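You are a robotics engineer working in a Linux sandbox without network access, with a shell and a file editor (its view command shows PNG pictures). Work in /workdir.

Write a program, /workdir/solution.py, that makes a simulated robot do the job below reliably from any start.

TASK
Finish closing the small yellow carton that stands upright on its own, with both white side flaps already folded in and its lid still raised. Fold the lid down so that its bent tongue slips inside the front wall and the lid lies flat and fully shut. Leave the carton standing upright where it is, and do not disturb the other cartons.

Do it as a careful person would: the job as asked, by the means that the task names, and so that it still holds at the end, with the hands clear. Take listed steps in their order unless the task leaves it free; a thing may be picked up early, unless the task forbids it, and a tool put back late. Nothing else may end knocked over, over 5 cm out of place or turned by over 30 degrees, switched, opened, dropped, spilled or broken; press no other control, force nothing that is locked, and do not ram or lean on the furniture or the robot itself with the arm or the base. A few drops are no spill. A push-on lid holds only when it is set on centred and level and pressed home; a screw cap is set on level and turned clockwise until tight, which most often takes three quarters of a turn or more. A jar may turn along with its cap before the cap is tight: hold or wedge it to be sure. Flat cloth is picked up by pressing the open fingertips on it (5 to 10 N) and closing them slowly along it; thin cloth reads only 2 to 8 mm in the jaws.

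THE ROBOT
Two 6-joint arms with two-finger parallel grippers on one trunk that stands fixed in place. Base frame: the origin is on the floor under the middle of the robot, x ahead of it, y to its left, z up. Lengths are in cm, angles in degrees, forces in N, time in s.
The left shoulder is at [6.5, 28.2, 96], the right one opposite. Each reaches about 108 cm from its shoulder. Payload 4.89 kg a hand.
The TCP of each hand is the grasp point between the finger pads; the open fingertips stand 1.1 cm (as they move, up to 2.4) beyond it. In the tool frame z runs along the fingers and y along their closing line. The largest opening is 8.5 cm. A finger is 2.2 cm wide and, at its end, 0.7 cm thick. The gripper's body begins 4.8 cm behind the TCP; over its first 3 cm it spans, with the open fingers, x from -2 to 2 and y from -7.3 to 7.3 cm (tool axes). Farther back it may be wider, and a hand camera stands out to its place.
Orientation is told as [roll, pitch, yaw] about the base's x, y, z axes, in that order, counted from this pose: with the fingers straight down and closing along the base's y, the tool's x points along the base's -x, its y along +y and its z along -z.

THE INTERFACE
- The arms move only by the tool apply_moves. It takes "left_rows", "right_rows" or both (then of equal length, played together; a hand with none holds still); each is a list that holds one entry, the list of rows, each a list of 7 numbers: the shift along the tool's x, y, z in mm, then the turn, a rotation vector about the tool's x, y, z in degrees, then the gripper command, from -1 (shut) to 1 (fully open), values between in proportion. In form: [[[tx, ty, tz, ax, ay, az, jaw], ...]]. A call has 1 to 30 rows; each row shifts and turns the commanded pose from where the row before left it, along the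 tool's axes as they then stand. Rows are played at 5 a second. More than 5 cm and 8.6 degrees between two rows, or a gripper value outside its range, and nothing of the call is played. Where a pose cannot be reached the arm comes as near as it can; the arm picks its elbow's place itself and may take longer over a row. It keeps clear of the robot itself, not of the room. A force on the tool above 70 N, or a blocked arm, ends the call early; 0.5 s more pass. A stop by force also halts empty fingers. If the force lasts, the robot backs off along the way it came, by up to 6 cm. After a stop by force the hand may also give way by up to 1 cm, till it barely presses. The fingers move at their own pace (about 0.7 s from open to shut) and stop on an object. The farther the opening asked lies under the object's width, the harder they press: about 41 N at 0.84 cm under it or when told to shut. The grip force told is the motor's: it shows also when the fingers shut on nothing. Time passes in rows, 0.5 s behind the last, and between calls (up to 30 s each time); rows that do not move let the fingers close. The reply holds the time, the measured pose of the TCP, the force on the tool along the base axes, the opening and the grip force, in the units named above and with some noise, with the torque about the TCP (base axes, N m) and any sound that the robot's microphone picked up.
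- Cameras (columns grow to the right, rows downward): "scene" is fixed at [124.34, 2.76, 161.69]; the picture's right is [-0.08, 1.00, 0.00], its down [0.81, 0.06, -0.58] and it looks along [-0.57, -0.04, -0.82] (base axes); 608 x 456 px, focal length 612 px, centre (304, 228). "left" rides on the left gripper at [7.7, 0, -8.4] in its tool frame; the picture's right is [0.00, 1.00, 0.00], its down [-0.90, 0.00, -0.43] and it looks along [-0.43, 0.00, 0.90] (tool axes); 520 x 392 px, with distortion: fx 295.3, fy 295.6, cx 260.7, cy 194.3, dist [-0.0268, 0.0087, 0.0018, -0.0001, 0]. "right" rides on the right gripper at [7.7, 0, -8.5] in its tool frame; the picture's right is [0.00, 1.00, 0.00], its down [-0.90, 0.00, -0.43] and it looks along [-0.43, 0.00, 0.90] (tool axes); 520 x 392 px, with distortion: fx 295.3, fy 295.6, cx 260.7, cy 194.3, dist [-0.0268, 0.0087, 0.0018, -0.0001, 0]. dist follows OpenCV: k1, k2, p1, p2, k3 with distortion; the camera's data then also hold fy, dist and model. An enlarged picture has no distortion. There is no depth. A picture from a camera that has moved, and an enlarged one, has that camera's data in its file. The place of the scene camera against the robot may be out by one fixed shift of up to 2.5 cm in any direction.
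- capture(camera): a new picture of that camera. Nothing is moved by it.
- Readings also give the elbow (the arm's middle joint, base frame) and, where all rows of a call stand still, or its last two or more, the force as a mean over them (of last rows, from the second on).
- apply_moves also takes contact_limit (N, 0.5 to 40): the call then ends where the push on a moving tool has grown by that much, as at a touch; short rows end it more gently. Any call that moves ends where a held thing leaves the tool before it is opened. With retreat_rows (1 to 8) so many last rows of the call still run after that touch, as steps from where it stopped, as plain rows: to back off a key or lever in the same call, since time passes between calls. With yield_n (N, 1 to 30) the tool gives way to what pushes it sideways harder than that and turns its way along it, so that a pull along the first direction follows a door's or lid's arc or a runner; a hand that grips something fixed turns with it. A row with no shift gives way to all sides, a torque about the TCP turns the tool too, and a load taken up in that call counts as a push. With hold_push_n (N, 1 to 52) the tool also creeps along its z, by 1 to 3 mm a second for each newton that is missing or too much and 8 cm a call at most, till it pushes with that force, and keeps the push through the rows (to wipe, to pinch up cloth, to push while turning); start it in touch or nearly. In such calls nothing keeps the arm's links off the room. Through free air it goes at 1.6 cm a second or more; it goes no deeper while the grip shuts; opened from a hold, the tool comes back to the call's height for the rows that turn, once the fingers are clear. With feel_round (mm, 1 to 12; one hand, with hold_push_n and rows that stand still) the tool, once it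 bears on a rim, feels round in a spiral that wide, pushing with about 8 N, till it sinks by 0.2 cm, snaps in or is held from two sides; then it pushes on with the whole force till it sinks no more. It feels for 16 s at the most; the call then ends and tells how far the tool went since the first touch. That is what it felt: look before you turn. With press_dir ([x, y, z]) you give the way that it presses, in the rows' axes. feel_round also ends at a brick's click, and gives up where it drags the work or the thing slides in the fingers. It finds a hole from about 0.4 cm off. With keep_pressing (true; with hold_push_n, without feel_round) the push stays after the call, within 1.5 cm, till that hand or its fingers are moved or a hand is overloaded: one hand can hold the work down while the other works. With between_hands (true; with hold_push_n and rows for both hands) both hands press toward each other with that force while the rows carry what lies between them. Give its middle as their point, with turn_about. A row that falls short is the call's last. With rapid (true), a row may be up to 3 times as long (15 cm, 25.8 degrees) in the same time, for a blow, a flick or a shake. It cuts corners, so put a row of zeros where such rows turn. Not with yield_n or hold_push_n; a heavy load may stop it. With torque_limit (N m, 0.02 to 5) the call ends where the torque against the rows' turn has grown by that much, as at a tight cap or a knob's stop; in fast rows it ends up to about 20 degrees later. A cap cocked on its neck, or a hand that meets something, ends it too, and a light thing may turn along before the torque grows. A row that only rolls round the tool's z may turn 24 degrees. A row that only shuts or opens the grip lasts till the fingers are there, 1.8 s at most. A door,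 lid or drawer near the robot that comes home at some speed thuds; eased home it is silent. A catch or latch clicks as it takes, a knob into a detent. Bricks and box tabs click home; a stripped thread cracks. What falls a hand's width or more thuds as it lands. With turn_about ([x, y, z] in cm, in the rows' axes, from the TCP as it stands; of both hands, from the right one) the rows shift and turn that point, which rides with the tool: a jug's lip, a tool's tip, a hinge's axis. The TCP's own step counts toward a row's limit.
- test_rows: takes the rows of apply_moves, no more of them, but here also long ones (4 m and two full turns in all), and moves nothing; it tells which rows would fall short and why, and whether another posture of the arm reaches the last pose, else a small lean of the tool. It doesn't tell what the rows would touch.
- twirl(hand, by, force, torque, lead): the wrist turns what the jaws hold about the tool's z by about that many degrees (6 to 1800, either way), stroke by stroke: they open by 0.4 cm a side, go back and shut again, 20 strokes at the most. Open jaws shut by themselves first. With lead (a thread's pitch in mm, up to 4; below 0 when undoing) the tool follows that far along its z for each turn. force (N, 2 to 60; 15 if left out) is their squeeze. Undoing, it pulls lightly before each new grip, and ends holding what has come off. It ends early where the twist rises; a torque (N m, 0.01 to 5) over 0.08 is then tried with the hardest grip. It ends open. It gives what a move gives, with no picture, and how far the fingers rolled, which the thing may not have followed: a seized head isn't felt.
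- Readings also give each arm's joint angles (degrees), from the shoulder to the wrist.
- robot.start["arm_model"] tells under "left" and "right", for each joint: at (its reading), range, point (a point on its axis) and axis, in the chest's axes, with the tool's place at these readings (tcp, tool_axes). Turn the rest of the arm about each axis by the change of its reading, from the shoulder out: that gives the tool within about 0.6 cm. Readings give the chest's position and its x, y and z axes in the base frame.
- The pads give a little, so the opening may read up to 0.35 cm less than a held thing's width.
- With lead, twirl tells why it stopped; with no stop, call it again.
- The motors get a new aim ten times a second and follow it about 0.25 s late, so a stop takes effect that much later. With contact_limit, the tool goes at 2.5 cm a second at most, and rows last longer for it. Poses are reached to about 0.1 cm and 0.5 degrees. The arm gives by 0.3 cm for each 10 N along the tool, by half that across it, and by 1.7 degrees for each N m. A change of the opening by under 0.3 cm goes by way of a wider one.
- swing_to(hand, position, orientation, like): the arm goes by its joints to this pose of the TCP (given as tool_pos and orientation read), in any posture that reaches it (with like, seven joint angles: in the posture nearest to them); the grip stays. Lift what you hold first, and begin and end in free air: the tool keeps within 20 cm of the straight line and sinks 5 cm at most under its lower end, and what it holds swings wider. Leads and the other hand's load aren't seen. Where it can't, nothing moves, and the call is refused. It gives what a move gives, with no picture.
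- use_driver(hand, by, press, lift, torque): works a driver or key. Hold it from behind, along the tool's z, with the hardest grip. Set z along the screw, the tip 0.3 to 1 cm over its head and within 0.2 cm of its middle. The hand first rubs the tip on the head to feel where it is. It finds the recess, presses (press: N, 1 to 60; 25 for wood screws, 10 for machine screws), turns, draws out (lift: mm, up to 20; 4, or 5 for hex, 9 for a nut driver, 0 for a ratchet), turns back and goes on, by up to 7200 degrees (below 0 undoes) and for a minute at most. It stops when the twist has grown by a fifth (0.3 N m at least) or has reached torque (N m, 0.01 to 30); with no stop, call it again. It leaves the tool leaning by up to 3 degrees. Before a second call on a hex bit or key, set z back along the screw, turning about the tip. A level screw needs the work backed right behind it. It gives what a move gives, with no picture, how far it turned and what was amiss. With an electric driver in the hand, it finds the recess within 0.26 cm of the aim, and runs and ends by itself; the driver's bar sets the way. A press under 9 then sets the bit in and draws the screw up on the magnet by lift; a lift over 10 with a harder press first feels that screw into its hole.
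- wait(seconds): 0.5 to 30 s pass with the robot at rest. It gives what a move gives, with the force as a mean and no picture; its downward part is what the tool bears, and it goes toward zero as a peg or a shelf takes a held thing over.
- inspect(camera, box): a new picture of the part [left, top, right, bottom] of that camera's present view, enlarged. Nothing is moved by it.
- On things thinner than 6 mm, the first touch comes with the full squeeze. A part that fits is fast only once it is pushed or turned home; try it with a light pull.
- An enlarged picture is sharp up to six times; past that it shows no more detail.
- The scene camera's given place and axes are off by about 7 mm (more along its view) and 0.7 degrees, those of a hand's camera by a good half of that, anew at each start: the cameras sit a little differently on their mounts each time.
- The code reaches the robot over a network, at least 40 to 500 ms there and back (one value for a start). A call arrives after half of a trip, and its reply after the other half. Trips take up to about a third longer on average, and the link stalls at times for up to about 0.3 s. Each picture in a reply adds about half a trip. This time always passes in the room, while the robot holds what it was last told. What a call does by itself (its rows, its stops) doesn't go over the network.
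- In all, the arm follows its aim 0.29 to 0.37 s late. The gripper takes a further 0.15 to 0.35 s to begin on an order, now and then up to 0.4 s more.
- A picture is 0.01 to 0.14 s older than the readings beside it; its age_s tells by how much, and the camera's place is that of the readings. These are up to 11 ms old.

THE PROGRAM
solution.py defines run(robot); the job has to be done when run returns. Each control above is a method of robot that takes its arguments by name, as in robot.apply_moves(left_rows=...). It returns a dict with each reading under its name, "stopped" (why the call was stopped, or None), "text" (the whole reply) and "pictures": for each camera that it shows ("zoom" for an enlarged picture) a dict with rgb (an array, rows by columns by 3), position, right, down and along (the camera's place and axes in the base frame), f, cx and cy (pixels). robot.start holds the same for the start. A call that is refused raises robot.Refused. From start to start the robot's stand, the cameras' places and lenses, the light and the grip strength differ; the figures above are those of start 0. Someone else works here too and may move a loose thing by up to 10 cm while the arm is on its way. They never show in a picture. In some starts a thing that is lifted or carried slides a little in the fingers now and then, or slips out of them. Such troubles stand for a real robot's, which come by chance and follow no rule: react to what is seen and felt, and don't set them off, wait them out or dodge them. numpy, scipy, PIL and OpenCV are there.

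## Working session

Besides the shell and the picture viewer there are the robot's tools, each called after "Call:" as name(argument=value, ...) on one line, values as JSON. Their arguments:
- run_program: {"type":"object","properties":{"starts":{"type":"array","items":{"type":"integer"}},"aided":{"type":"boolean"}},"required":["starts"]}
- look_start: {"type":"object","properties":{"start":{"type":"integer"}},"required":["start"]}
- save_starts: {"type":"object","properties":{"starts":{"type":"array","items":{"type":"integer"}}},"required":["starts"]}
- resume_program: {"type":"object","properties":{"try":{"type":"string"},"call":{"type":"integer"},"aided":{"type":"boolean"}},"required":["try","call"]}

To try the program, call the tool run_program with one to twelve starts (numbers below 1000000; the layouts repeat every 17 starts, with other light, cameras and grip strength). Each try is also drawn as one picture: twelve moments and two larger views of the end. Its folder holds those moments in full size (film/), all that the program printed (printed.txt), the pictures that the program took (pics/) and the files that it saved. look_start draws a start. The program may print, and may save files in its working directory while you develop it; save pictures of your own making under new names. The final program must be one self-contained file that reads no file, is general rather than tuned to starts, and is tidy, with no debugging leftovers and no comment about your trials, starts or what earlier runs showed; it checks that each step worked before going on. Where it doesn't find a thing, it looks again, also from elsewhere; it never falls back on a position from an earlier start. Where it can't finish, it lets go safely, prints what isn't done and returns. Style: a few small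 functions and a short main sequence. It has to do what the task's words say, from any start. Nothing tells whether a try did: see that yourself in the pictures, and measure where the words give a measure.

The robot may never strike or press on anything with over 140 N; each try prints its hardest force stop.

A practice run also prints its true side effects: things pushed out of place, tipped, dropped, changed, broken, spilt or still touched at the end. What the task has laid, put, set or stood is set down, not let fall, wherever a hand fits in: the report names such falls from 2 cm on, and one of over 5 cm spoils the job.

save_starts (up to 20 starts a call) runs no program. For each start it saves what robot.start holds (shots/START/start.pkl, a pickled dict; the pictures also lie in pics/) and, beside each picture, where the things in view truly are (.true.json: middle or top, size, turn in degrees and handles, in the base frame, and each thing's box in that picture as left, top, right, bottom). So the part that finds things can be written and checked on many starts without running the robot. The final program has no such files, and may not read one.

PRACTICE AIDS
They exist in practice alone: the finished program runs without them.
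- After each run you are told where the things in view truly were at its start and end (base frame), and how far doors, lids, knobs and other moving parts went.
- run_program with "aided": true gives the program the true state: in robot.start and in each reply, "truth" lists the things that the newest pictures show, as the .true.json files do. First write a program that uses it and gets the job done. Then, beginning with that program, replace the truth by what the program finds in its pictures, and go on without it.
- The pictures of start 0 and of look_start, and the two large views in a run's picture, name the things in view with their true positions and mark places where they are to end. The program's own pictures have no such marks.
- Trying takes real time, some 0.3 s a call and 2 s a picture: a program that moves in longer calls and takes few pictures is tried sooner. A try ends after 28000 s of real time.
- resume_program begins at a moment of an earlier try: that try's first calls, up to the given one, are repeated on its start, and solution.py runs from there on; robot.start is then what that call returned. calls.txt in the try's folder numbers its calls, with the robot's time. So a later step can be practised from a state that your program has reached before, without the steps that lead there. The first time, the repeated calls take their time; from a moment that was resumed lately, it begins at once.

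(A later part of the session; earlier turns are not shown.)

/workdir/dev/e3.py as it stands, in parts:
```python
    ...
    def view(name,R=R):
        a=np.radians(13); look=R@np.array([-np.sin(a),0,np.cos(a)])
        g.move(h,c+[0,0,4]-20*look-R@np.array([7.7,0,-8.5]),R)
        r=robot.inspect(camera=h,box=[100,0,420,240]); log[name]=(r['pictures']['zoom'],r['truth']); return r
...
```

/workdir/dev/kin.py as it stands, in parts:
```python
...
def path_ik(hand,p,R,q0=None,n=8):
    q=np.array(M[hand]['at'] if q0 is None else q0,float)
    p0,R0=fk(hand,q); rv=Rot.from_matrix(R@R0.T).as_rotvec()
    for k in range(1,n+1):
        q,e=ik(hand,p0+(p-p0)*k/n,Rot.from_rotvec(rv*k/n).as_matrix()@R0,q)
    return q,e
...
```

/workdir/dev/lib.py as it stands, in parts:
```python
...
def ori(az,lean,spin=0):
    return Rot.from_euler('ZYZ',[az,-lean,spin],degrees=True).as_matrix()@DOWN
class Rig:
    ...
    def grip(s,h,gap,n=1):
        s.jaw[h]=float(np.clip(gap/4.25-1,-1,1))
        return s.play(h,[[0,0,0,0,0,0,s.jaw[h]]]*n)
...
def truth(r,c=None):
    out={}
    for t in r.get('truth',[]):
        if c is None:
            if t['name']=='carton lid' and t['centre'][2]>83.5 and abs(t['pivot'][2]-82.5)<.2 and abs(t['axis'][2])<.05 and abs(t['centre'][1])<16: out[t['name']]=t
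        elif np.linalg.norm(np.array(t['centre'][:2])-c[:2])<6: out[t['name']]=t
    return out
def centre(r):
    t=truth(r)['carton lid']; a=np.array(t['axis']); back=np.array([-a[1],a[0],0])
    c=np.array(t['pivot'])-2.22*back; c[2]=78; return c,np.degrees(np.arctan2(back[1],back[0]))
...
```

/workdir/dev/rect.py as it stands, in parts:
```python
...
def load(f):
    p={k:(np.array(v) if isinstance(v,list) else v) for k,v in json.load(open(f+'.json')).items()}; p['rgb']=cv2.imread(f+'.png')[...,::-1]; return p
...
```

View /workdir/pics/m1.png

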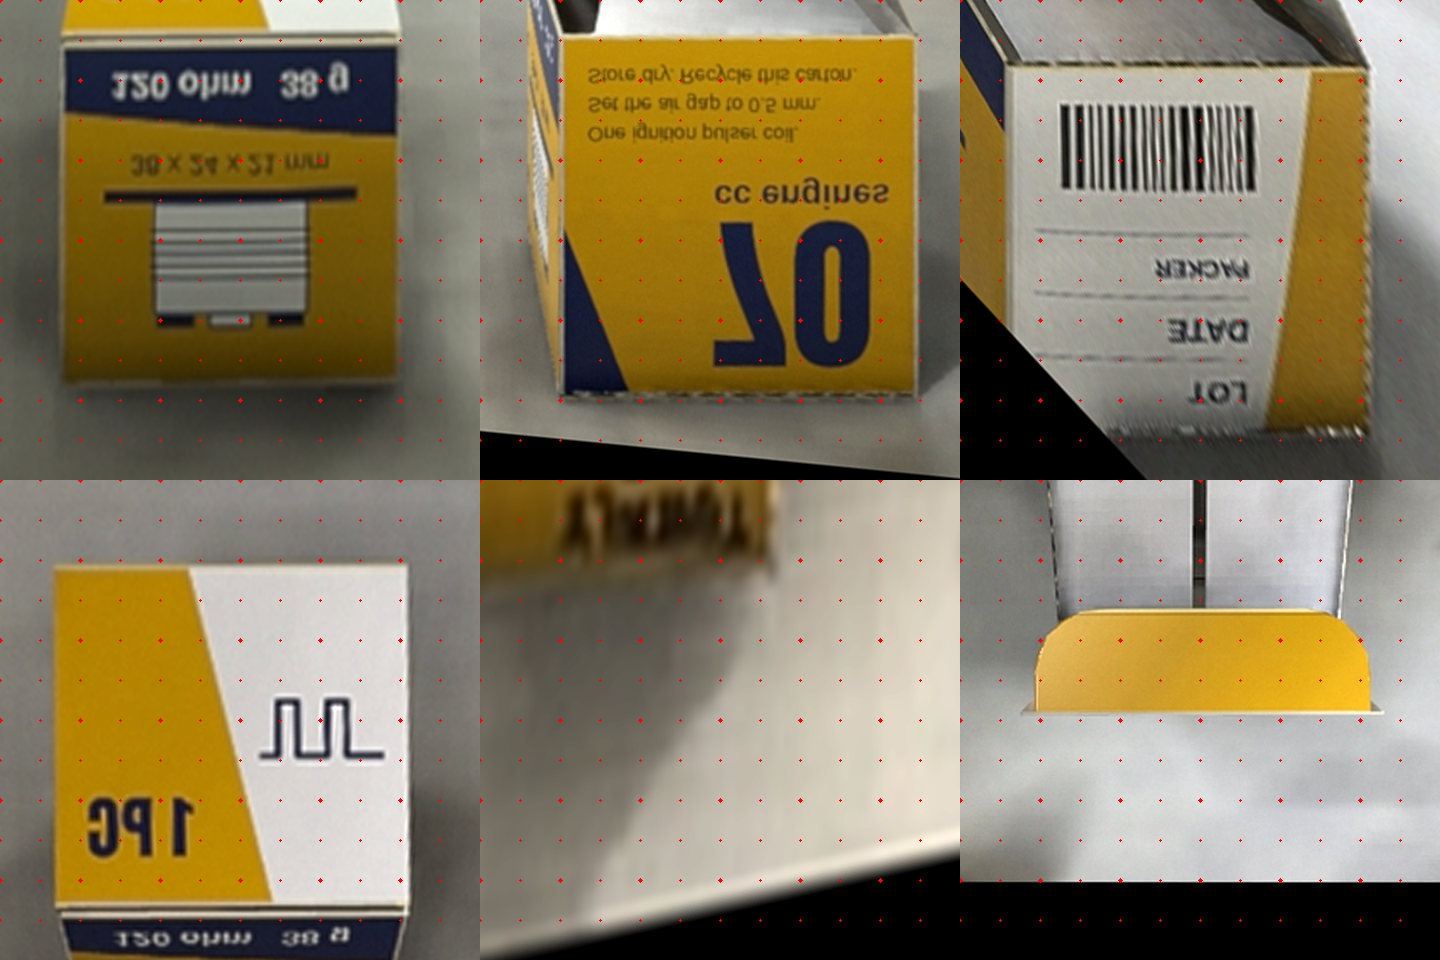

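```bash
cd /workdir; cat > dev/main.py <<'E'
"""Shut the lone upright carton: fold its lid about the hinge with one fingertip.

The carton is found by fitting a drawing of its coloured faces to hand-camera pictures.
Its frame has the origin in the middle of the rim, x toward the hinge and z up.
Lengths are in cm, angles in degrees, forces in N.
"""
from collections import namedtuple
from itertools import product

import cv2
import numpy as np
from scipy.ndimage import maximum_filter
from scipy.optimize import minimize
from scipy.spatial.transform import Rotation

# lid is 0 when upright and 90 when flat; match tells how well the picture agrees, up to 1.
Carton = namedtuple("Carton", "place yaw lid match", defaults=[0.0])

SIDE, LID, TONGUE, TONGUE_BEND = 4.5, 4.3, 1.27, 100
YELLOW, WHITE, BLUE, LETTERS = 1.0, 0.0, -0.35, 0.55
WHOLE = [(0, 0), (1, 0), (1, 1), (0, 1)]
PRINT = {
    "front": [(YELLOW, WHOLE), (BLUE, [(0, .73), (1, .8), (1, 1), (0, 1)]),
              (WHITE, [(.27, .18), (.73, .18), (.73, .56), (.27, .56)])],
    "right": [(YELLOW, [(.71, 0), (1, 0), (1, 1), (.84, 1)])],
    "back": [(YELLOW, WHOLE), (BLUE, [(0, .72), (1, .72), (1, 1), (0, 1)])],
    "left": [(YELLOW, WHOLE), (BLUE, [(.81, 0), (1, 0), (1, .46)]),
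             (LETTERS, [(.13, .08), (.57, .08), (.57, .49), (.13, .49)])],
    "lid": [(YELLOW, [(0, 0), (.38, 0), (.62, 1), (0, 1)]),
            (LETTERS, [(.09, .68), (.39, .68), (.39, .86), (.09, .86)])],
    "tongue": [(YELLOW, [(.03, 0), (.97, 0), (.97, .65), (.87, 1), (.13, 1), (.03, .65)])],
}
RAISED, SHUT = 25, 87
GOOD_MATCH = 0.85
WINDOW = 12.0


# ---------------------------------------------------------------- seeing

def turn_z(angle):
    return Rotation.from_euler("z", angle, degrees=True).as_matrix()


def along_lid(angle):
    """The direction, in the carton's frame, of card folded by this angle from upright."""
    return np.array([-np.sin(np.radians(angle)), 0.0, np.cos(np.radians(angle))])


def faces(lid):
    """Each outer face as its corner and its two edges, in the order of PRINT."""
    x, y, z = SIDE * np.eye(3)
    hinge, top, tongue = (x - y) / 2, LID * along_lid(lid), along_lid(lid + TONGUE_BEND)
    above_rim = np.clip(top[2] / max(-tongue[2], 0.01), 0, TONGUE)
    return np.array([(-hinge - z, -y, z), (hinge - x - z, x, z), (hinge - z, y, z),
                     (hinge + y - z, -x, z), (hinge, y, top), (hinge + top, y, above_rim * tongue)])


class View:
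    """A picture without distortion, kept as a map of how yellow each pixel is."""

    def __init__(self, picture):
        red, _, blue = cv2.split(cv2.GaussianBlur(np.float32(picture["rgb"]), (0, 0), 0.7))
        self.yellow = (red - blue) / (red + blue + 10)
        self.eye = np.array(picture["position"], float)
        self.axes = np.array([picture["right"], picture["down"], picture["along"]], float)
        self.f, self.centre = picture["f"], np.array([picture["cx"], picture["cy"]])

    def project(self, points):
        local = (points - self.eye) @ self.axes.T
        return self.centre + self.f * local[..., :2] / local[..., 2:], local[..., 2]

    def point(self, pixel, depth):
        return self.eye + depth * np.append((pixel - self.centre) / self.f, 1) @ self.axes

    def crop(self, place, width, size):
        """The square of this width about a place, as size by size pixels."""
        pixel, depth = self.project(place)
        step = self.f * width / depth / (2 * size)
        warp = np.column_stack([step * np.eye(2), pixel - step * (size - 0.5)])
        fine = cv2.warpAffine(self.yellow, warp, (2 * size, 2 * size),
                              flags=cv2.INTER_LINEAR | cv2.WARP_INVERSE_MAP)
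        return soften(fine, size)

    def draw(self, carton, size):
        """What a crop of WINDOW about the carton should show, and the mask of its outline."""
        fine, mask = np.zeros((4 * size, 4 * size), np.float32), np.zeros((size, size), np.uint8)
        middle, depth = self.project(carton.place)
        scale, corners = size * depth / (self.f * WINDOW), []
        for face, patches in zip(faces(carton.lid) @ turn_z(carton.yaw).T, PRINT.values()):
            origin = carton.place + face[0]
            flat = [(self.project(origin + np.array(shape) @ face[1:])[0] - middle) * scale + size / 2
                    for shape in [WHOLE] + [shape for _, shape in patches]]
            corners.append(flat[0])
            if np.linalg.det([face[1], face[2], self.eye - origin]) > 0:
                for (colour, _), shape in zip(patches, flat[1:]):
                    cv2.fillConvexPoly(fine, np.int32(64 * shape - 8), colour, shift=4)
        outline = cv2.convexHull(np.int32(np.vstack(corners)))
        cv2.fillConvexPoly(mask, outline, 1)
        cv2.polylines(mask, [outline], True, 1, size // 10)
        return soften(fine, size), mask > 0


def soften(image, size):
    return cv2.GaussianBlur(cv2.resize(image, (size, size), interpolation=cv2.INTER_AREA), (0, 0), 1)


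def lone_spots(view, depth, count=12):
    """The pixels where a carton-sized yellow spot stands out most from what is round it."""
    radius = view.f * SIDE / depth / 2
    yellow = np.float32(view.yellow > 0.45)
    near, around = (cv2.GaussianBlur(yellow, (0, 0), k * radius) for k in (0.8, 2.5))
    contrast = (near - around) / (around + 0.1)
    peaks = np.argwhere((contrast == maximum_filter(contrast, int(2 * radius))) & (contrast > 0))
    return [peak[::-1] for peak in sorted(peaks, key=lambda p: -contrast[tuple(p)])[:count]]


def rough_fit(view, places, yaws, lids, size=40):
    """The best of the given guesses, each slid across the picture to where it agrees most."""
    fits = []
    for place in places:
        seen = view.crop(place, 2 * WINDOW, 2 * size)
        for yaw, lid in product(yaws, lids):
            drawn, _ = view.draw(Carton(place, yaw, lid), size)
            _, match, _, corner = cv2.minMaxLoc(cv2.matchTemplate(seen, drawn, cv2.TM_CCOEFF_NORMED))
            shift = (np.array(corner) / size - 0.5) * WINDOW @ view.axes[:2]
            fits.append(Carton(place + shift, yaw, lid, match))
    return max(fits, key=lambda fit: fit.match)


def fine_fit(view, guess, size=112):
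    """Refine the place, the yaw and the lid's angle."""
    sight = guess.place - view.eye
    steps = np.array([0.3 * view.axes[0], 0.3 * view.axes[1], 0.05 * sight])

    def varied(x):
        return Carton(guess.place + x[:3] @ steps, guess.yaw + 6 * x[3], guess.lid + 6 * x[4])

    def mismatch(x):
        drawn, mask = view.draw(varied(x), size)
        seen = view.crop(varied(x).place, WINDOW, size)
        return -cv2.matchTemplate(seen[mask], drawn[mask], cv2.TM_CCOEFF_NORMED).item()

    x = np.zeros(5)
    for spread in (1.0, -0.5):
        options = dict(initial_simplex=np.vstack([x, x + spread * np.eye(5)]), xatol=0.03, maxfev=250)
        best = minimize(mismatch, x, method="Nelder-Mead", bounds=[(-8, 8)] * 5, options=options)
        x = best.x
    return varied(x)._replace(match=-best.fun)
E
cat > dev/t1.py <<'E'
import sys,glob,pickle,time; sys.path.insert(0,'dev')
from main import *
import lib
cv2.setNumThreads(1)
tiles=[]
def show(v,c):
    d,m=v.draw(c,112); s=v.crop(c.place,WINDOW,112)
    tiles.append(np.clip(np.hstack([s,d-.15*~m,(s-d)*m+.3])*170+70,0,255).astype(np.uint8))
def f(c,t): return f"err {c.place-t} yaw {c.yaw:.1f} lid {c.lid:.1f} m {c.match:.3f}"
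for fn in sorted(glob.glob('runs/005_*/log.pkl')):
    L=pickle.load(open(fn,'rb')); print(fn)
    c,_=lib.centre({'truth':L['hover'][1]}); t=c+[.02,0,4.5]
    for k in ('survey_left','survey_right'):
        v=View(L[k][0]); t0=time.time()
        fits=[rough_fit(v,[v.point(p,d) for d in (34,41,50,60)],range(-180,180,20),[RAISED]) for p in lone_spots(v,45)]
        print(' ',k,' '.join(f"{x.match:.2f}"+('*' if np.linalg.norm(v.project(x.place)[0]-v.project(t)[0])<12 else '') for x in fits),round(time.time()-t0,1),f(fine_fit(v,max(fits,key=lambda x:x.match)),t))
    for k in ('hover','after','after_low'):
        v=View(L[k][0]); t0=time.time()
        tt=lib.truth({'truth':L[k][1]},c)['open carton']; t=np.array(tt['centre']); t[2]=82.5
        x=fine_fit(v,rough_fit(v,[t+[1,-1,.7]],[-15,5,25],range(15,91,15))); show(v,x)
        print('   ',k,f(x,t),tt['yaw']+90,round(time.time()-t0,1))
cv2.imwrite('pics/m1.png',np.vstack([np.hstack(tiles[i:i+3]) for i in range(0,len(tiles),3)]))
E
python3 dev/t1.py
```

```text
runs/005_start0/log.pkl
  survey_left 0.55 0.56 0.59 0.62 0.65 0.58 0.92* 0.59 0.57 0.57 0.68 0.55 0.4 err [ 0.9  -0.71 -1.86] yaw -0.6 lid 24.4 m 0.949
  survey_right 0.68 0.51 0.58 0.57 0.53 0.70 0.55 0.51 0.51 0.62 0.74 0.67 0.4 err [ 29.11 -10.27  18.59] yaw 103.7 lid 14.7 m 0.730
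    hover err [ 0.81  0.34 -0.43] yaw 1.3 lid 23.7 m 0.967 0.0 3.0
    after err [ 0.79  0.34 -0.42] yaw 0.4 lid 90.0 m 0.977 0.0 1.8
    after_low err [ 0.81  0.38 -0.35] yaw 0.4 lid 89.9 m 0.979 0.0 1.6
runs/005_start1/log.pkl
  survey_left 0.57 0.67 0.93* 0.65 0.63 0.57 0.66 0.62 0.57 0.60 0.51 0.58 0.4 err [ 0.66 -1.62 -1.99] yaw 0.5 lid 23.7 m 0.895
  survey_right 0.72 0.52 0.66 0.77 0.56 0.57 0.60 0.62 0.63 0.53 0.69 0.69 0.4 err [ 6.04 43.46 11.3 ] yaw 153.5 lid 3.7 m 0.766
    hover err [ 0.63 -0.47 -1.02] yaw -0.3 lid 22.4 m 0.983 0.0 2.7
    after err [ 0.51 -0.51 -0.78] yaw -0.1 lid 89.7 m 0.973 0.0 1.5
    after_low err [ 0.68 -0.5  -0.59] yaw -0.0 lid 90.0 m 0.980 0.0 2.3
runs/005_start3/log.pkl
  survey_left 0.58 0.58 0.63 0.62 0.93* 0.61 0.62 0.57 0.71 0.60 0.54 0.57 0.4 err [ 0.74 -1.19 -1.53] yaw -0.3 lid 24.0 m 0.929
  survey_right 0.72 0.59 0.53 0.64 0.55 0.55 0.71 0.53 0.52 0.74 0.65 0.66 0.4 err [ 26.07 -11.64  20.25] yaw 113.0 lid -12.8 m 0.739
    hover err [-0.67  0.04 -0.04] yaw 0.3 lid 22.4 m 0.966 0.0 2.6
    after err [-0.89  0.08  0.22] yaw -0.1 lid 90.2 m 0.972 -1.0 2.4
    after_low err [-0.9   0.1   0.16] yaw -0.2 lid 90.6 m 0.970 -1.0 2.8
runs/005_start4/log.pkl
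  survey_left 0.64 0.64 0.95* 0.53 0.66 0.62 0.61 0.57 0.60 0.55 0.52 0.67 0.4 err [ 1.07 -1.21 -1.39] yaw 0.3 lid 24.5 m 0.929
  survey_right 0.52 0.72 0.64 0.61 0.54 0.57 0.66 0.62 0.55 0.69 0.69 0.73 0.5 err [ 4.77 41.42 11.68] yaw 147.7 lid -22.8 m 0.850
    hover err [ 0.31 -0.07 -0.95] yaw -0.2 lid 22.9 m 0.983 0.0 3.4
    after err [ 0.1  -0.14 -0.63] yaw -0.1 lid 89.8 m 0.973 0.0 1.9
    after_low err [ 0.33 -0.1  -0.55] yaw -0.2 lid 90.3 m 0.980 0.0 2.3
runs/005_start5/log.pkl
  survey_left 0.62 0.57 0.96* 0.65 0.61 0.58 0.59 0.55 0.68 0.65 0.51 0.54 0.4 err [ 0.02 -0.62 -1.32] yaw 0.1 lid 24.1 m 0.943
  survey_right 0.74 0.70 0.51 0.65 0.47 0.56 0.52 0.67 0.64 0.69 0.57 0.55 0.4 err [ 10.72 -43.9  -29.2 ] yaw 70.5 lid 17.2 m 0.611
    hover err [ 0.05  0.21 -0.91] yaw 0.0 lid 22.7 m 0.983 0.0 3.3
    after err [-0.1   0.18 -0.63] yaw 0.2 lid 89.9 m 0.971 0.0 2.2
    after_low err [ 0.05  0.18 -0.6 ] yaw 0.3 lid 89.9 m 0.982 0.0 2.1
runs/005_start6/log.pkl
  survey_left 0.58 0.56 0.61 0.60 0.60 0.65 0.92* 0.56 0.56 0.59 0.55 0.68 0.4 err [ 1.38 -1.7  -1.63] yaw 0.3 lid 24.1 m 0.940
  survey_right 0.68 0.52 0.58 0.58 0.58 0.51 0.55 0.50 0.69 0.68 0.72 0.60 0.4 err [ 26.83 -11.35  19.39] yaw 109.5 lid -22.8 m 0.725
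    hover err [ 0.83 -0.14 -0.59] yaw 0.9 lid 22.2 m 0.974 0.0 2.7
    after err [ 0.69 -0.12 -0.39] yaw 1.4 lid 90.0 m 0.976 1.0 1.6
    after_low err [ 0.67 -0.12 -0.28] yaw 1.4 lid 90.1 m 0.975 1.0 1.8
runs/005_start7/log.pkl
  survey_left 0.65 0.65 0.94* 0.53 0.67 0.61 0.58 0.61 0.53 0.50 0.69 0.55 0.4 err [ 1.23 -1.87 -1.74] yaw 0.8 lid 23.8 m 0.911
  survey_right 0.74 0.50 0.65 0.55 0.61 0.59 0.64 0.61 0.77 0.68 0.71 0.63 0.4 err [ 6.85 44.28 11.24] yaw 151.2 lid -22.6 m 0.875
    hover err [ 1.14 -0.15 -0.91] yaw 0.5 lid 22.3 m 0.977 0.0 3.2
    after err [ 0.88 -0.17 -0.69] yaw -0.7 lid 90.0 m 0.979 -1.0 1.8
    after_low err [ 0.96 -0.17 -0.62] yaw -0.4 lid 89.6 m 0.983 -1.0 2.3
runs/005_start8/log.pkl
  survey_left 0.63 0.57 0.94* 0.63 0.63 0.59 0.58 0.49 0.51 0.65 0.68 0.49 0.4 err [ 0.97 -1.21 -0.81] yaw 0.7 lid 24.3 m 0.936
  survey_right 0.73 0.51 0.63 0.70 0.73 0.58 0.48 0.52 0.64 0.67 0.51 0.66 0.4 err [-0.99 23.58 12.75] yaw -80.4 lid 22.1 m 0.623
    hover err [ 0.4  -0.25 -0.48] yaw 0.9 lid 23.5 m 0.983 0.0 3.4
    after err [ 0.26 -0.28 -0.3 ] yaw 0.8 lid 90.0 m 0.974 0.0 1.8
    after_low err [ 0.4  -0.28 -0.2 ] yaw 1.0 lid 90.0 m 0.977 0.0 1.9
```

View /workdir/pics/m1.png

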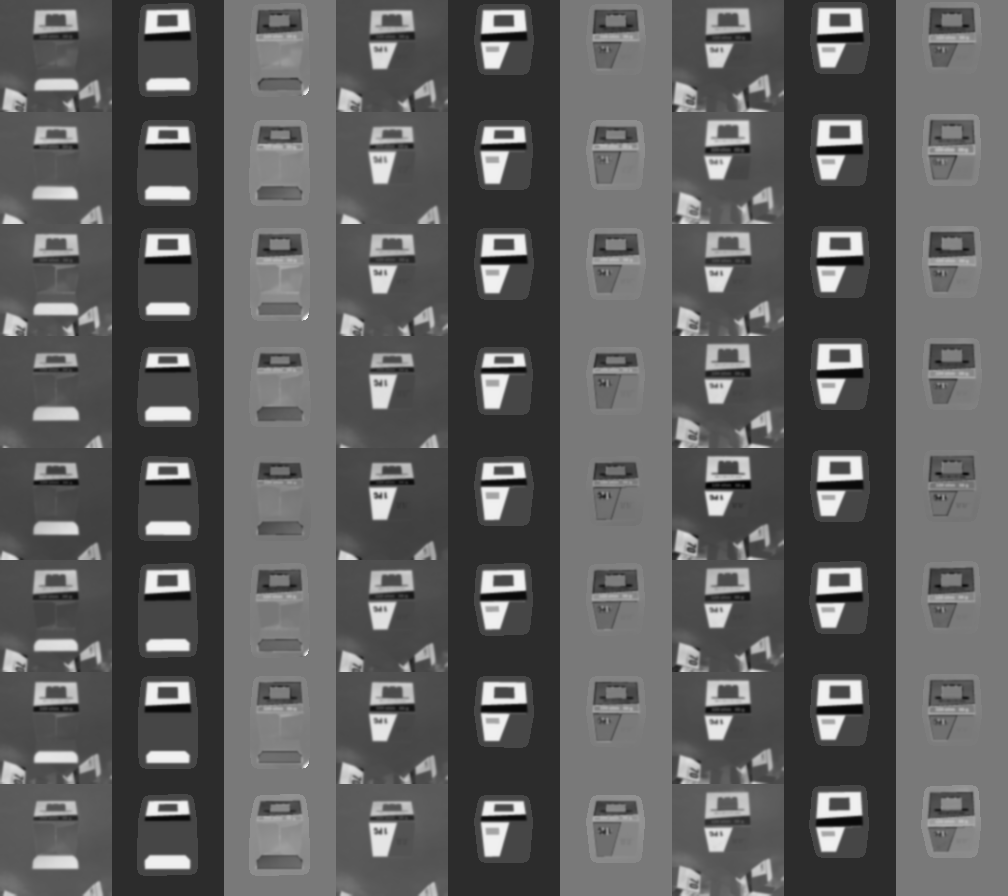

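```bash
cd /workdir; cat > dev/reach.py <<'E'
import sys; sys.path.insert(0,'dev')
from kin import *
np.set_printoptions(precision=0,suppress=True)
for c in ([77,0],[87,-5],[92,0],[92,5],[97,0],[102,0],[100,-8],[87,-15]):
    c=np.r_[c,82.5]; s=''
    for lean in (20,25,30,35,40,45,50,60):
        R=ori(0,lean,0); a=np.radians(13); look=R@[-np.sin(a),0,np.cos(a)]
        P=[c-20*look-R@[7.7,0,-8.5], c+[2.25,0,6]-R@[1.1,0,2.4], c+[-1.2,0,-1]-R@[1.1,0,2.4]]
        r=[path_ik('right',p,R,n=4) for p in P]
        s+=f' {lean}:'+'/'.join(f'{q[3]:.0f}' if e<.01 else 'X' for q,e in r)
    print(c,s)
E
python3 dev/reach.py
cat > dev/e4.py <<'E'
def run(robot):
    g=Rig(robot)
    for p,lean in (([90,0,92],25),([104,0,92],20),([95.5,0,92],20)):
        rows=g.rows('right',[(p,ori(0,lean)),(np.array(p)-[0,0,5],ori(0,lean))],step=100,turn=100)
        print(robot.test_rows(right_rows=[rows]))
    r=robot.inspect(camera='left',box=[0,0,520,392]); print([k for k in r])
    for box in ([-20,-10,100,80],[100,100,130,130],[100.5,100.5,200,200]):
        try: r=robot.inspect(camera='left',box=box); p=r['pictures']['zoom']; print(r['text'],p['rgb'].shape,p['f'],p['cx'],p['cy'])
        except robot.Refused as e: print('refused',e)
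    r=g.grip('left',0); print([k for k in r])
E
cat dev/lib.py dev/e4.py > solution.py
```

```text
[77.  0. 82.]  20:71/66/76 25:77/71/80 30:82/75/83 35:87/78/86 40:91/81/88 45:94/84/90 50:97/86/91 60:100/88/92
[87. -5. 82.]  20:55/48/61 25:63/54/65 30:69/59/70 35:75/64/73 40:80/68/76 45:84/71/78 50:87/73/80 60:91/75/81
[92.  0. 82.]  20:29/10/38 25:41/27/45 30:50/36/50 35:57/42/55 40:63/48/58 45:68/52/61 50:72/54/63 60:76/58/64
[92.  5. 82.]  20:5/X/24 25:29/X/34 30:40/22/41 35:49/31/46 40:55/38/50 45:60/42/53 50:64/46/55 60:69/49/57
[97.  0. 82.]  20:X/X/X 25:16/X/23 30:33/X/33 35:43/19/39 40:50/29/44 45:56/35/48 50:61/39/50 60:66/43/52
[102.   0.  82.]  20:X/X/X 25:X/X/X 30:X/X/X 35:20/X/9 40:33/X/22 45:41/X/28 50:47/8/32 60:54/21/36
[100.  -8.  82.]  20:X/X/12 25:22/X/27 30:36/6/36 35:46/24/42 40:53/32/47 45:59/38/51 50:64/42/53 60:70/47/55
[ 87. -15.  82.]  20:66/60/71 25:73/65/76 30:79/70/80 35:85/74/83 40:89/78/86 45:93/81/88 50:97/83/89 60:101/85/91
```

Call:
run_program(starts=[9], aided=true)

```text
start 9: the program ran to its end; ended at 3 s after 8 calls; force stops 0; side effects: none; picture: runs/006_start9/film.png
truly, at the start (base frame, cm): carton lid middle [93.2, 0.0, 84.5], turned to 25.0 degrees (shut 90.0, open 0.0)
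truly, at the end (base frame, cm): carton lid middle [93.2, 0.0, 84.5], turned to 25.0 degrees (shut 90.0, open 0.0)
truly, parts that move: carton lid turns from 90 (shut) to 0 (open) degrees: 25 at the start, 25 to 25 on the way, 25 at the end
{'stopped': None, 'text': 'every row is in reach', 'every row is in reach': '', 'truth': [{'name': 'carton lid', 'centre': [93.2, 0.0, 84.5], 'handles': [[92.7, 0.0, 85.6]], 'moves': 'turns', 'axis': [0.0, -1.0, 0.0], 'pivot': [94.2, 0.0, 82.5], 'now': 25.0, 'shut_open': [90.0, 0.0]}], 'pictures': {}}
{'stopped': None, 'text': 'right hand would fall short: row 1, 2 (row 1: joint 3 at its end (1 is at the shoulder); short by 10.8 cm and 3.0 degrees; no clear posture reaches the last pose from here)', 'right hand would fall short': 'row 1, 2 (row 1: joint 3 at its end (1 is at the shoulder); short by 10.8 cm and 3.0 degrees; no clear posture reaches the last pose from here)', 'truth': [{'name': 'carton lid', 'centre': [93.2, 0.0, 84.5], 'handles': [[92.7, 0.0, 85.6]], 'moves': 'turns', 'axis': [0.0, -1.0, 0.0], 'pivot': [94.2, 0.0, 82.5], 'now': 25.0, 'shut_open': [90.0, 0.0]}], 'pictures': {}}
{'stopped': None, 'text': 'right hand would fall short: row 1 (row 1: joint 3 at its end (1 is at the shoulder); short by 1.0 cm and 0.0 degrees; another posture of the arm reaches the last pose)', 'right hand would fall short': 'row 1 (row 1: joint 3 at its end (1 is at the shoulder); short by 1.0 cm and 0.0 degrees; another posture of the arm reaches the last pose)', 'truth': [{'name': 'carton lid', 'centre': [93.2, 0.0, 84.5], 'handles': [[92.7, 0.0, 85.6]], 'moves': 'turns', 'axis': [0.0, -1.0, 0.0], 'pivot': [94.2, 0.0, 82.5], 'now': 25.0, 'shut_open': [90.0, 0.0]}], 'pictures': {}}
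['stopped', 'text', '0.98 times; it has an f, cx and cy of its own', 'truth', 'pictures']
refused -20 is not a number from 0 to 520
12.82 times; it has an f, cx and cy of its own (392, 520, 3) 3784.9 2143.6 1222.5
3.89 times; it has an f, cx and cy of its own (392, 520, 3) 1149.5 693.2 369.3
['stopped', 'text', 'time', 'left_tool_pos', 'left_orientation', 'left_contact_force', 'left_mean force', 'left_wrist_torque', 'left_finger_gap', 'left_gripper_force', 'left_joint angles', 'left_elbow', 'right_tool_pos', 'right_orientation', 'right_contact_force', 'right_mean force', 'right_wrist_torque', 'right_finger_gap', 'right_gripper_force', 'right_joint angles', 'right_elbow', "left joints allow a turn about the tool's z of", 'chest position', 'chest axes', 'truth', 'pictures']
```

```bash
cd /workdir; cat > dev/main.py <<'E'
"""Shut the lone upright carton by folding its lid about the hinge with the shut fingertips.

The carton is found by fitting a drawing of its coloured faces to the hand cameras' pictures.
Its own frame has the origin in the middle of the rim, x toward the hinge and z up.
Lengths are in cm, angles in degrees, forces in N.
"""
from collections import namedtuple
from itertools import product

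import cv2
import numpy as np
from scipy.optimize import minimize
from scipy.spatial.transform import Rotation

# lid is 0 when upright and 90 when flat; match tells how well a picture agrees, up to 1.
Carton = namedtuple("Carton", "place yaw lid match", defaults=[0.0])

SIDE, LID, TONGUE, TONGUE_BEND = 4.5, 4.3, 1.27, 100
RAISED, SHUT = 25, 87
ANY_LID, ANY_YAW = (RAISED, 45, 65, 90), range(-180, 180, 20)

# Each face's print: patches as their yellowness and their corners in parts of the face.
YELLOW, WHITE, BLUE, LETTERS = 1.0, 0.0, -0.35, 0.55
WHOLE = [(0, 0), (1, 0), (1, 1), (0, 1)]
PRINT = {
    "front": [(YELLOW, WHOLE), (BLUE, [(0, .73), (1, .8), (1, 1), (0, 1)]),
              (WHITE, [(.27, .18), (.73, .18), (.73, .56), (.27, .56)])],
    "right": [(YELLOW, [(.71, 0), (1, 0), (1, 1), (.84, 1)])],
    "back": [(YELLOW, WHOLE), (BLUE, [(0, .72), (1, .72), (1, 1), (0, 1)])],
    "left": [(YELLOW, WHOLE), (BLUE, [(.81, 0), (1, 0), (1, .46)]),
             (LETTERS, [(.13, .08), (.57, .08), (.57, .49), (.13, .49)])],
    "lid": [(YELLOW, [(0, 0), (.38, 0), (.62, 1), (0, 1)]),
            (LETTERS, [(.09, .68), (.39, .68), (.39, .86), (.09, .86)])],
    "tongue": [(YELLOW, [(.04, 0), (.96, 0), (.96, .65), (.86, 1), (.14, 1), (.04, .65)])],
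}
BARE_EDGE = 0.015           # the part of a face that is unprinted along each fold
WINDOW = 12.0               # the width round a carton in which drawing and picture are compared
GOOD_MATCH = 0.9

FINGERS_DOWN = np.diag([-1.0, 1.0, -1.0])
FINGERTIP = np.array([1.1, 0.7, 2.4])       # a corner of the shut fingertips, in tool axes
SIGHT = np.array([-4.5, 0.0, 19.5])         # from the camera to a carton seen closely, in tool axes
LOOKOUT = np.array([74.0, 24.0, 114.0])     # the left hand's place high over the table
LOOKOUT_AIMS = ((25, 20), (-15, 20), (55, 5))       # heading toward the other hand, and lean
PUSH_RADIUS, PUSH_FORCE = 3.3, 4.0
ROUNDS = 6


class Trouble(Exception):
    """The job cannot go on."""


# ---------------------------------------------------------------- the carton in a picture

def turn_z(angle):
    return Rotation.from_rotvec([0, 0, np.radians(angle)]).as_matrix()


def folded(angle):
    """The direction, in the carton's frame, of card folded forward from upright by this angle."""
    return np.array([-np.sin(np.radians(angle)), 0.0, np.cos(np.radians(angle))])


def faces(lid):
    """Each outer face as one corner and two edges, in the order of PRINT."""
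    x, y, z = SIDE * np.eye(3)
    hinge, top, tongue = (x - y) / 2, LID * folded(lid), folded(lid + TONGUE_BEND)
    above_rim = np.clip(top[2] / max(-tongue[2], 0.01), 0, TONGUE)
    return np.array([(-hinge - z, -y, z), (hinge - x - z, x, z), (hinge - z, y, z),
                     (hinge + y - z, -x, z), (hinge, y, top), (hinge + top, y, above_rim * tongue)])


def soften(image, size):
    return cv2.GaussianBlur(cv2.resize(image, (size, size), interpolation=cv2.INTER_AREA), (0, 0), 1)


class View:
    """A picture with its camera, kept as a map of how yellow each pixel is."""

    def __init__(self, picture):
        red, _, blue = cv2.split(cv2.GaussianBlur(np.float32(picture["rgb"]), (0, 0), 0.7))
        self.yellow = (red - blue) / (red + blue + 10)
        self.size = np.array(self.yellow.shape[::-1])
        self.eye = np.array(picture["position"], float)
        self.axes = np.array([picture["right"], picture["down"], picture["along"]], float)
        self.f, self.centre = picture["f"], np.array([picture["cx"], picture["cy"]])

    def project(self, points):
        local = (points - self.eye) @ self.axes.T
        return self.centre + self.f * local[..., :2] / local[..., 2:], local[..., 2]

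    def grid(self, depth):
        """Places at this depth, at most WINDOW apart, that cover the picture."""
        counts = np.ceil(self.size * depth / (self.f * WINDOW)).astype(int)
        pixels = [(np.array(cell) + 0.5) * self.size / counts for cell in np.ndindex(*counts)]
        return [self.eye + depth * np.append((p - self.centre) / self.f, 1) @ self.axes for p in pixels]

    def crop(self, place, width, size):
        """The square of this width round a place, as size by size pixels."""
        pixel, depth = self.project(place)
        step = self.f * width / depth / (2 * size)
        warp = np.column_stack([step * np.eye(2), pixel - step * (size - 0.5)])
        flags = cv2.INTER_LINEAR | cv2.WARP_INVERSE_MAP
        return soften(cv2.warpAffine(self.yellow, warp, (2 * size, 2 * size), flags=flags), size)

    def draw(self, carton, size):
        """What the crop of WINDOW round this carton should show, and a mask just wider than it."""
        fine, mask = np.zeros((4 * size, 4 * size), np.float32), np.zeros((size, size), np.uint8)
        middle, depth = self.project(carton.place)
        scale, corners = size * depth / (self.f * WINDOW), []
        for face, patches in zip(faces(carton.lid) @ turn_z(carton.yaw).T, PRINT.values()):
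            origin = carton.place + face[0]
            in_sight = np.linalg.det([face[1], face[2], self.eye - origin]) > 0
            for colour, shape in [(WHITE, WHOLE)] + (patches if in_sight else []):
                pixels, _ = self.project(origin + np.clip(shape, BARE_EDGE, 1 - BARE_EDGE) @ face[1:])
                corners.append((pixels - middle) * scale + size / 2)
                if in_sight:
                    cv2.fillConvexPoly(fine, np.int32(16 * (4 * corners[-1] - 0.5)), colour, shift=4)
        outline = cv2.convexHull(np.int32(np.vstack(corners)))
        cv2.fillConvexPoly(mask, outline, 1)
        cv2.polylines(mask, [outline], True, 1, size // 16)
        return soften(fine, size), mask > 0


def rough_fits(view, places, lids, size=40):
    """Drawings of the carton slid about each place to where they agree most, the best first."""
    fits = []
    for place in places:
        seen = view.crop(place, 2 * WINDOW, 2 * size)
        if seen.max() < YELLOW / 3:
            continue
        for yaw, lid in product(ANY_YAW, lids):
            drawn, _ = view.draw(Carton(place, yaw, lid), size)
            _, match, _, corner = cv2.minMaxLoc(cv2.matchTemplate(seen, drawn, cv2.TM_CCOEFF_NORMED))
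            shift = (np.array(corner) / size - 0.5) * WINDOW @ view.axes[:2]
            fits.append(Carton(place + shift, yaw, lid, match))
    return sorted(fits, key=lambda fit: -fit.match)


def fine_fit(view, guess, size=96):
    """Refine a guess's place, yaw and lid angle."""
    steps = np.array([0.3 * view.axes[0], 0.3 * view.axes[1], 0.05 * (guess.place - view.eye)])

    def varied(x):
        return Carton(guess.place + x[:3] @ steps, guess.yaw + 6 * x[3], guess.lid + 6 * x[4])

    def mismatch(x):
        drawn, mask = view.draw(varied(x), size)
        return -np.corrcoef(view.crop(varied(x).place, WINDOW, size)[mask], drawn[mask])[0, 1]

    x = np.zeros(5)
    for spread in (1.0, -0.5):
        options = dict(initial_simplex=np.vstack([x, x + spread * np.eye(5)]), xatol=0.05, maxfev=200)
        x = minimize(mismatch, x, method="Nelder-Mead", bounds=[(-4, 4)] * 5, options=options).x
    return varied(x)._replace(match=-mismatch(x))


def recognise(view, place):
    """The upright carton that a picture shows near this place, or None."""
    fits = rough_fits(view, [view.eye + k * (place - view.eye) for k in (0.87, 1, 1.15)], ANY_LID)
    carton = fine_fit(view, fits[0]) if fits else None
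    return carton if carton and carton.match >= GOOD_MATCH else None


def triangulate(sightings):
    """Where the lines of sight (eye, place) meet; the distance along each counts only a little."""
    rays = [(place - eye) / np.linalg.norm(place - eye) for eye, place in sightings]
    weights = [np.eye(3) - 0.99 * np.outer(ray, ray) for ray in rays]
    return np.linalg.solve(sum(weights), sum(w @ place for w, (_, place) in zip(weights, sightings)))


# ---------------------------------------------------------------- the arms

def tool_axes(heading, lean):
    """The fingers leaning from straight down toward a heading."""
    return Rotation.from_euler("ZY", [heading, -lean], degrees=True).as_matrix() @ FINGERS_DOWN


class Arm:
    """One arm with its camera. A pose is (position, tool axes); the fingers are kept shut."""

    def __init__(self, robot, hand):
        self.robot, self.hand, self.reply = robot, hand, robot.start
        self.side = 1 if hand == "left" else -1
        self.first_view = View(robot.start["pictures"][hand])
        self.first_position, self.first_axes = self.pose()
        self.camera = (self.first_view.eye - self.first_position) @ self.first_axes

    def pose(self):
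        turn = Rotation.from_euler("xyz", self.reply[self.hand + "_orientation"], degrees=True)
        return np.array(self.reply[self.hand + "_tool_pos"]), turn.as_matrix() @ FINGERS_DOWN

    def rows(self, poses, step):
        rows, (position, axes) = [], self.pose()
        for goal, goal_axes in poses:
            shift, turn = goal - position, Rotation.from_matrix(axes.T @ goal_axes).as_rotvec(degrees=True)
            count = 1 + int(max(np.linalg.norm(shift) / step, np.linalg.norm(turn) / 7))
            for _ in range(count):
                rows.append(np.r_[10 * shift @ axes / count, turn / count, -1].tolist())
                axes = axes @ Rotation.from_rotvec(turn / count, degrees=True).as_matrix()
            position = goal
        return rows

    def reaches(self, poses):
        return "fall short" not in self.robot.test_rows(**{self.hand + "_rows": [self.rows(poses, 100)]})["text"]

    def follow(self, poses, step, **limits):
        """Move through the poses, by at most step a row, until they end or the hand is stopped."""
        rows = self.rows(poses, step)
        for first in range(0, len(rows), 30):
            self.reply = self.robot.apply_moves(**{self.hand + "_rows": [rows[first:first + 30]]}, **limits)
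            if self.reply["stopped"]:
                break

    def go_to(self, pose, step=3.0):
        self.follow([pose], step)
        if np.linalg.norm(self.pose()[0] - pose[0]) > 1.5:
            raise Trouble(f"the {self.hand} hand did not get to where it was sent")

    def go_to_lookout(self, aim=LOOKOUT_AIMS[0]):
        self.go_to((LOOKOUT * [1, self.side, 1], tool_axes(-self.side * aim[0], aim[1])))

    def look(self, place=None):
        """A new picture: the whole view, or enlarged round a place."""
        size = self.first_view.size
        middle = half = size / 2
        if place is not None:
            position, axes = self.pose()
            pixel, depth = self.first_view.project(self.first_position + self.first_axes @ axes.T @ (place - position))
            half = half * min(1, 1.3 * WINDOW * self.first_view.f / depth / size[1])
            middle = np.clip(pixel, half, size - half)
        box = np.rint(np.r_[middle - half, middle + half]).astype(int).tolist()
        return View(self.robot.inspect(camera=self.hand, box=box)["pictures"]["zoom"])


# ---------------------------------------------------------------- the job

def facing(arm, carton, lean):
    """Tool axes that face the carton's front wall as squarely as suits this arm."""
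    easiest = -20 * arm.side
    return tool_axes(np.clip(carton.yaw, easiest - 30, easiest + 30), lean)


def viewpoint(arm, carton, lean):
    axes = facing(arm, carton, lean)
    return carton.place - axes @ (SIGHT + arm.camera), axes


def stroke(arm, carton, lean):
    """Poses that take the fingertips down behind the lid, round its hinge and just below the rim."""
    axes, to_base = facing(arm, carton, lean), turn_z(carton.yaw)
    leading = np.clip(3 * (to_base @ folded(145)) @ axes, -1, 1)
    hinge = carton.place + to_base @ [SIDE / 2, 0, 0] - axes @ (FINGERTIP * [*leading[:2], 1])
    arc = [hinge + PUSH_RADIUS * to_base @ folded(angle) for angle in np.linspace(carton.lid - 25, 90, 22)]
    return [(position, axes) for position in [arc[0] + [0, 0, 2.5], *arc, arc[-1] - [0, 0, 1]]]


def working_lean(arm, carton):
    """The least lean of the fingers at which the arm reaches the whole job with some to spare."""
    farther = carton._replace(place=carton.place + [1, 0, 0])
    for lean in (25, 35, 45, 55):
        path = stroke(arm, farther, lean)
        if arm.reaches([viewpoint(arm, farther, lean), path[0], path[-1]]):
            return lean
    raise Trouble("the carton is out of reach")


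def find_carton(arms, lids):
    """Search the table from one lookout after another, checking the likeliest spots enlarged."""
    for aim, arm in product(LOOKOUT_AIMS, arms):
        arm.go_to_lookout(aim)
        view = arm.look()
        fits = rough_fits(view, [p for depth in np.geomspace(30, 66, 6) for p in view.grid(depth)], lids)
        for _ in range(3):
            if not fits:
                break
            carton = recognise(arm.look(fits[0].place), fits[0].place)
            if carton and min(abs(carton.lid - lid) for lid in lids) < 20:
                return carton
            tried = view.project(fits[0].place)[0]
            fits = [fit for fit in fits if np.linalg.norm(view.project(fit.place)[0] - tried) > 20]
    raise Trouble("the upright carton was not found")


def look_closely(arm, carton, lean):
    """The carton as it is seen now from near by (None if it is not there), and the camera's place."""
    arm.go_to(viewpoint(arm, carton, lean))
    view = arm.look(carton.place)
    return recognise(view, carton.place), view.eye


def measure(arm, carton, lean):
    """Fix the carton's place from a low and a steep view; None if it has moved meanwhile."""
    low, low_eye = look_closely(arm, carton, min(lean + 25, 62))
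    if not low or np.linalg.norm(low.place - carton.place) > 4:
        return None
    steep, steep_eye = look_closely(arm, low, lean)
    if not steep or np.linalg.norm(steep.place - low.place) > 1.5:
        return None
    return steep._replace(place=triangulate([(low_eye, low.place), (steep_eye, steep.place)]))


def fold_lid(arm, carton, lean):
    """Fold the lid until it bears on the rim, then lift off. Tells whether the tongue clicked."""
    path = stroke(arm, carton, lean)
    arm.go_to(path[0], step=2.0)
    arm.follow(path[1:], step=0.35, contact_limit=PUSH_FORCE)
    clicked = "click" in arm.reply["text"]
    arm.go_to(path[0], step=1.0)
    return clicked


def shut_carton(arms):
    carton, lids = None, [RAISED]
    for _ in range(ROUNDS):
        if not carton:
            for arm in arms:
                arm.go_to_lookout()
            carton = find_carton(arms, lids)
            arm = max(arms, key=lambda each: each.side * carton.place[1])
        lean = working_lean(arm, carton)
        carton = measure(arm, carton, lean)
        if carton and carton.lid < SHUT:
            fold_lid(arm, carton, lean)
            carton, lids = look_closely(arm, carton, lean)[0], ANY_LID
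        if carton and carton.lid >= SHUT:
            return
    raise Trouble("the lid was not seen lying flat")


def withdraw(arm):
    position, axes = arm.pose()
    arm.follow([(position + [0, 0, 3], axes)], step=1.5)
    arm.go_to_lookout()


def run(robot):
    arms = [Arm(robot, "left"), Arm(robot, "right")]
    try:
        shut_carton(arms)
        print("The carton is shut.")
    except (Trouble, robot.Refused) as trouble:
        print(f"The carton is not shut: {trouble}.")
    for arm in arms:
        withdraw(arm)
E
cat > dev/t1.py <<'E'
import sys,glob,pickle,time; sys.path.insert(0,'dev')
import main
from main import *
import lib
cv2.setNumThreads(1); main.GOOD_MATCH=0
def f(c,t): return f"err {c.place-t} yaw {c.yaw:.1f} lid {c.lid:.1f} m {c.match:.3f}"
for fn in sorted(glob.glob('runs/005_*/log.pkl')):
    L=pickle.load(open(fn,'rb')); print(fn)
    c,_=lib.centre({'truth':L['hover'][1]}); t=c+[.02,0,4.5]
    for k in ('survey_left','survey_right'):
        v=View(L[k][0]); t0=time.time()
        fits=rough_fits(v,[p for d in np.geomspace(30,66,6) for p in v.grid(d)],[RAISED])
        ok=[np.linalg.norm(v.project(x.place)[0]-v.project(t)[0])<20 for x in fits]
        print(' ',k,f(fits[ok.index(True)],t),'false %.2f'%fits[ok.index(False)].match,round(time.time()-t0,1))
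    S=[]
    for k in ('hover','after','after_low'):
        v=View(L[k][0]); t0=time.time()
        tt=lib.truth({'truth':L[k][1]},c)['open carton']; t=np.array(tt['centre']); t[2]=82.5
        x=recognise(v,t+[1,-1,.7]); S.append((v.eye,x.place))
        if k!='after':print('   ',k,f(x,t),round(time.time()-t0,1))
    print('    tri',triangulate(S[1:])-t)
E
python3 dev/t1.py
```

```text
runs/005_start0/log.pkl
  survey_left err [ 2.1  -1.93 -3.65] yaw 0.0 lid 25.0 m 0.959 false 0.77 1.6
  survey_right err [ 2.26  2.61 -3.02] yaw 0.0 lid 25.0 m 0.895 false 0.83 1.6
    hover err [ 0.75  0.35 -0.41] yaw 1.2 lid 23.2 m 0.978 0.2
    after_low err [ 0.51  0.36 -0.06] yaw 0.1 lid 91.3 m 0.982 0.2
    tri [ 0.44  0.35 -0.03]
runs/005_start1/log.pkl
  survey_left err [ 2.2  -3.95 -4.57] yaw 0.0 lid 25.0 m 0.937 false 0.74 1.6
  survey_right err [ 0.33  0.48 -0.85] yaw 0.0 lid 25.0 m 0.934 false 0.82 1.8
    hover err [ 0.41 -0.46 -0.63] yaw -0.2 lid 24.3 m 0.986 0.2
    after_low err [ 0.42 -0.5  -0.36] yaw 0.2 lid 90.4 m 0.983 0.2
    tri [ 0.11 -0.5  -0.17]
runs/005_start3/log.pkl
  survey_left err [ 2.04 -2.63 -3.52] yaw 0.0 lid 25.0 m 0.940 false 0.77 1.5
  survey_right err [ 2.13  2.88 -3.08] yaw 0.0 lid 25.0 m 0.875 false 0.78 1.6
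    hover err [-0.93  0.04  0.28] yaw 0.1 lid 24.3 m 0.975 0.2
    after_low err [ 5.18 -6.44  6.01] yaw -61.3 lid 106.0 m 0.567 0.3
    tri [-11.37  -0.65  10.14]
runs/005_start4/log.pkl
  survey_left err [ 3.04 -3.83 -4.43] yaw 0.0 lid 25.0 m 0.947 false 0.73 1.7
  survey_right err [ 0.4   0.13 -0.91] yaw 0.0 lid 25.0 m 0.923 false 0.76 1.8
    hover err [ 0.17 -0.06 -0.66] yaw 0.4 lid 23.9 m 0.985 0.2
    after_low err [ 0.09 -0.12 -0.32] yaw -0.6 lid 91.3 m 0.981 0.2
    tri [-0.12 -0.13 -0.18]
runs/005_start5/log.pkl
  survey_left err [-0.71  0.3  -0.04] yaw 0.0 lid 25.0 m 0.968 false 0.75 1.9
  survey_right err [-0.63 -0.04  0.16] yaw 0.0 lid 25.0 m 0.892 false 0.77 2.0
    hover err [-0.12  0.22 -0.63] yaw 0.2 lid 23.7 m 0.985 0.2
    after_low err [-0.18  0.17 -0.4 ] yaw 0.4 lid 90.3 m 0.983 0.2
    tri [-0.26  0.16 -0.34]
runs/005_start6/log.pkl
  survey_left err [ 2.38 -2.58 -3.09] yaw 0.0 lid 25.0 m 0.947 false 0.80 1.8
  survey_right err [ 2.48  2.16 -2.97] yaw 0.0 lid 25.0 m 0.888 false 0.74 1.9
    hover err [ 0.53 -0.13 -0.23] yaw 1.0 lid 24.2 m 0.980 0.2
    after_low err [ 0.48 -0.13 -0.1 ] yaw 0.7 lid 90.6 m 0.976 0.2
    tri [ 0.43 -0.13 -0.07]
runs/005_start7/log.pkl
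  survey_left err [ 2.84 -4.26 -4.31] yaw 0.0 lid 25.0 m 0.942 false 0.79 1.9
  survey_right err [ 0.89  0.62 -0.42] yaw 0.0 lid 25.0 m 0.915 false 0.81 2.0
    hover err [ 0.83 -0.14 -0.56] yaw 0.5 lid 24.0 m 0.985 0.2
    after_low err [ 0.67 -0.17 -0.34] yaw -0.3 lid 90.9 m 0.985 0.3
    tri [ 0.56 -0.17 -0.3 ]
runs/005_start8/log.pkl
  survey_left err [ 0.06 -0.22  0.55] yaw 0.0 lid 25.0 m 0.953 false 0.76 2.4
  survey_right err [-0.16 -0.6   0.31] yaw 0.0 lid 25.0 m 0.895 false 0.73 2.0
    hover err [ 0.29 -0.24 -0.27] yaw 1.2 lid 24.3 m 0.985 0.2
    after_low err [ 0.16 -0.29  0.04] yaw 0.9 lid 91.1 m 0.978 0.2
    tri [ 0.04 -0.3   0.12]
```

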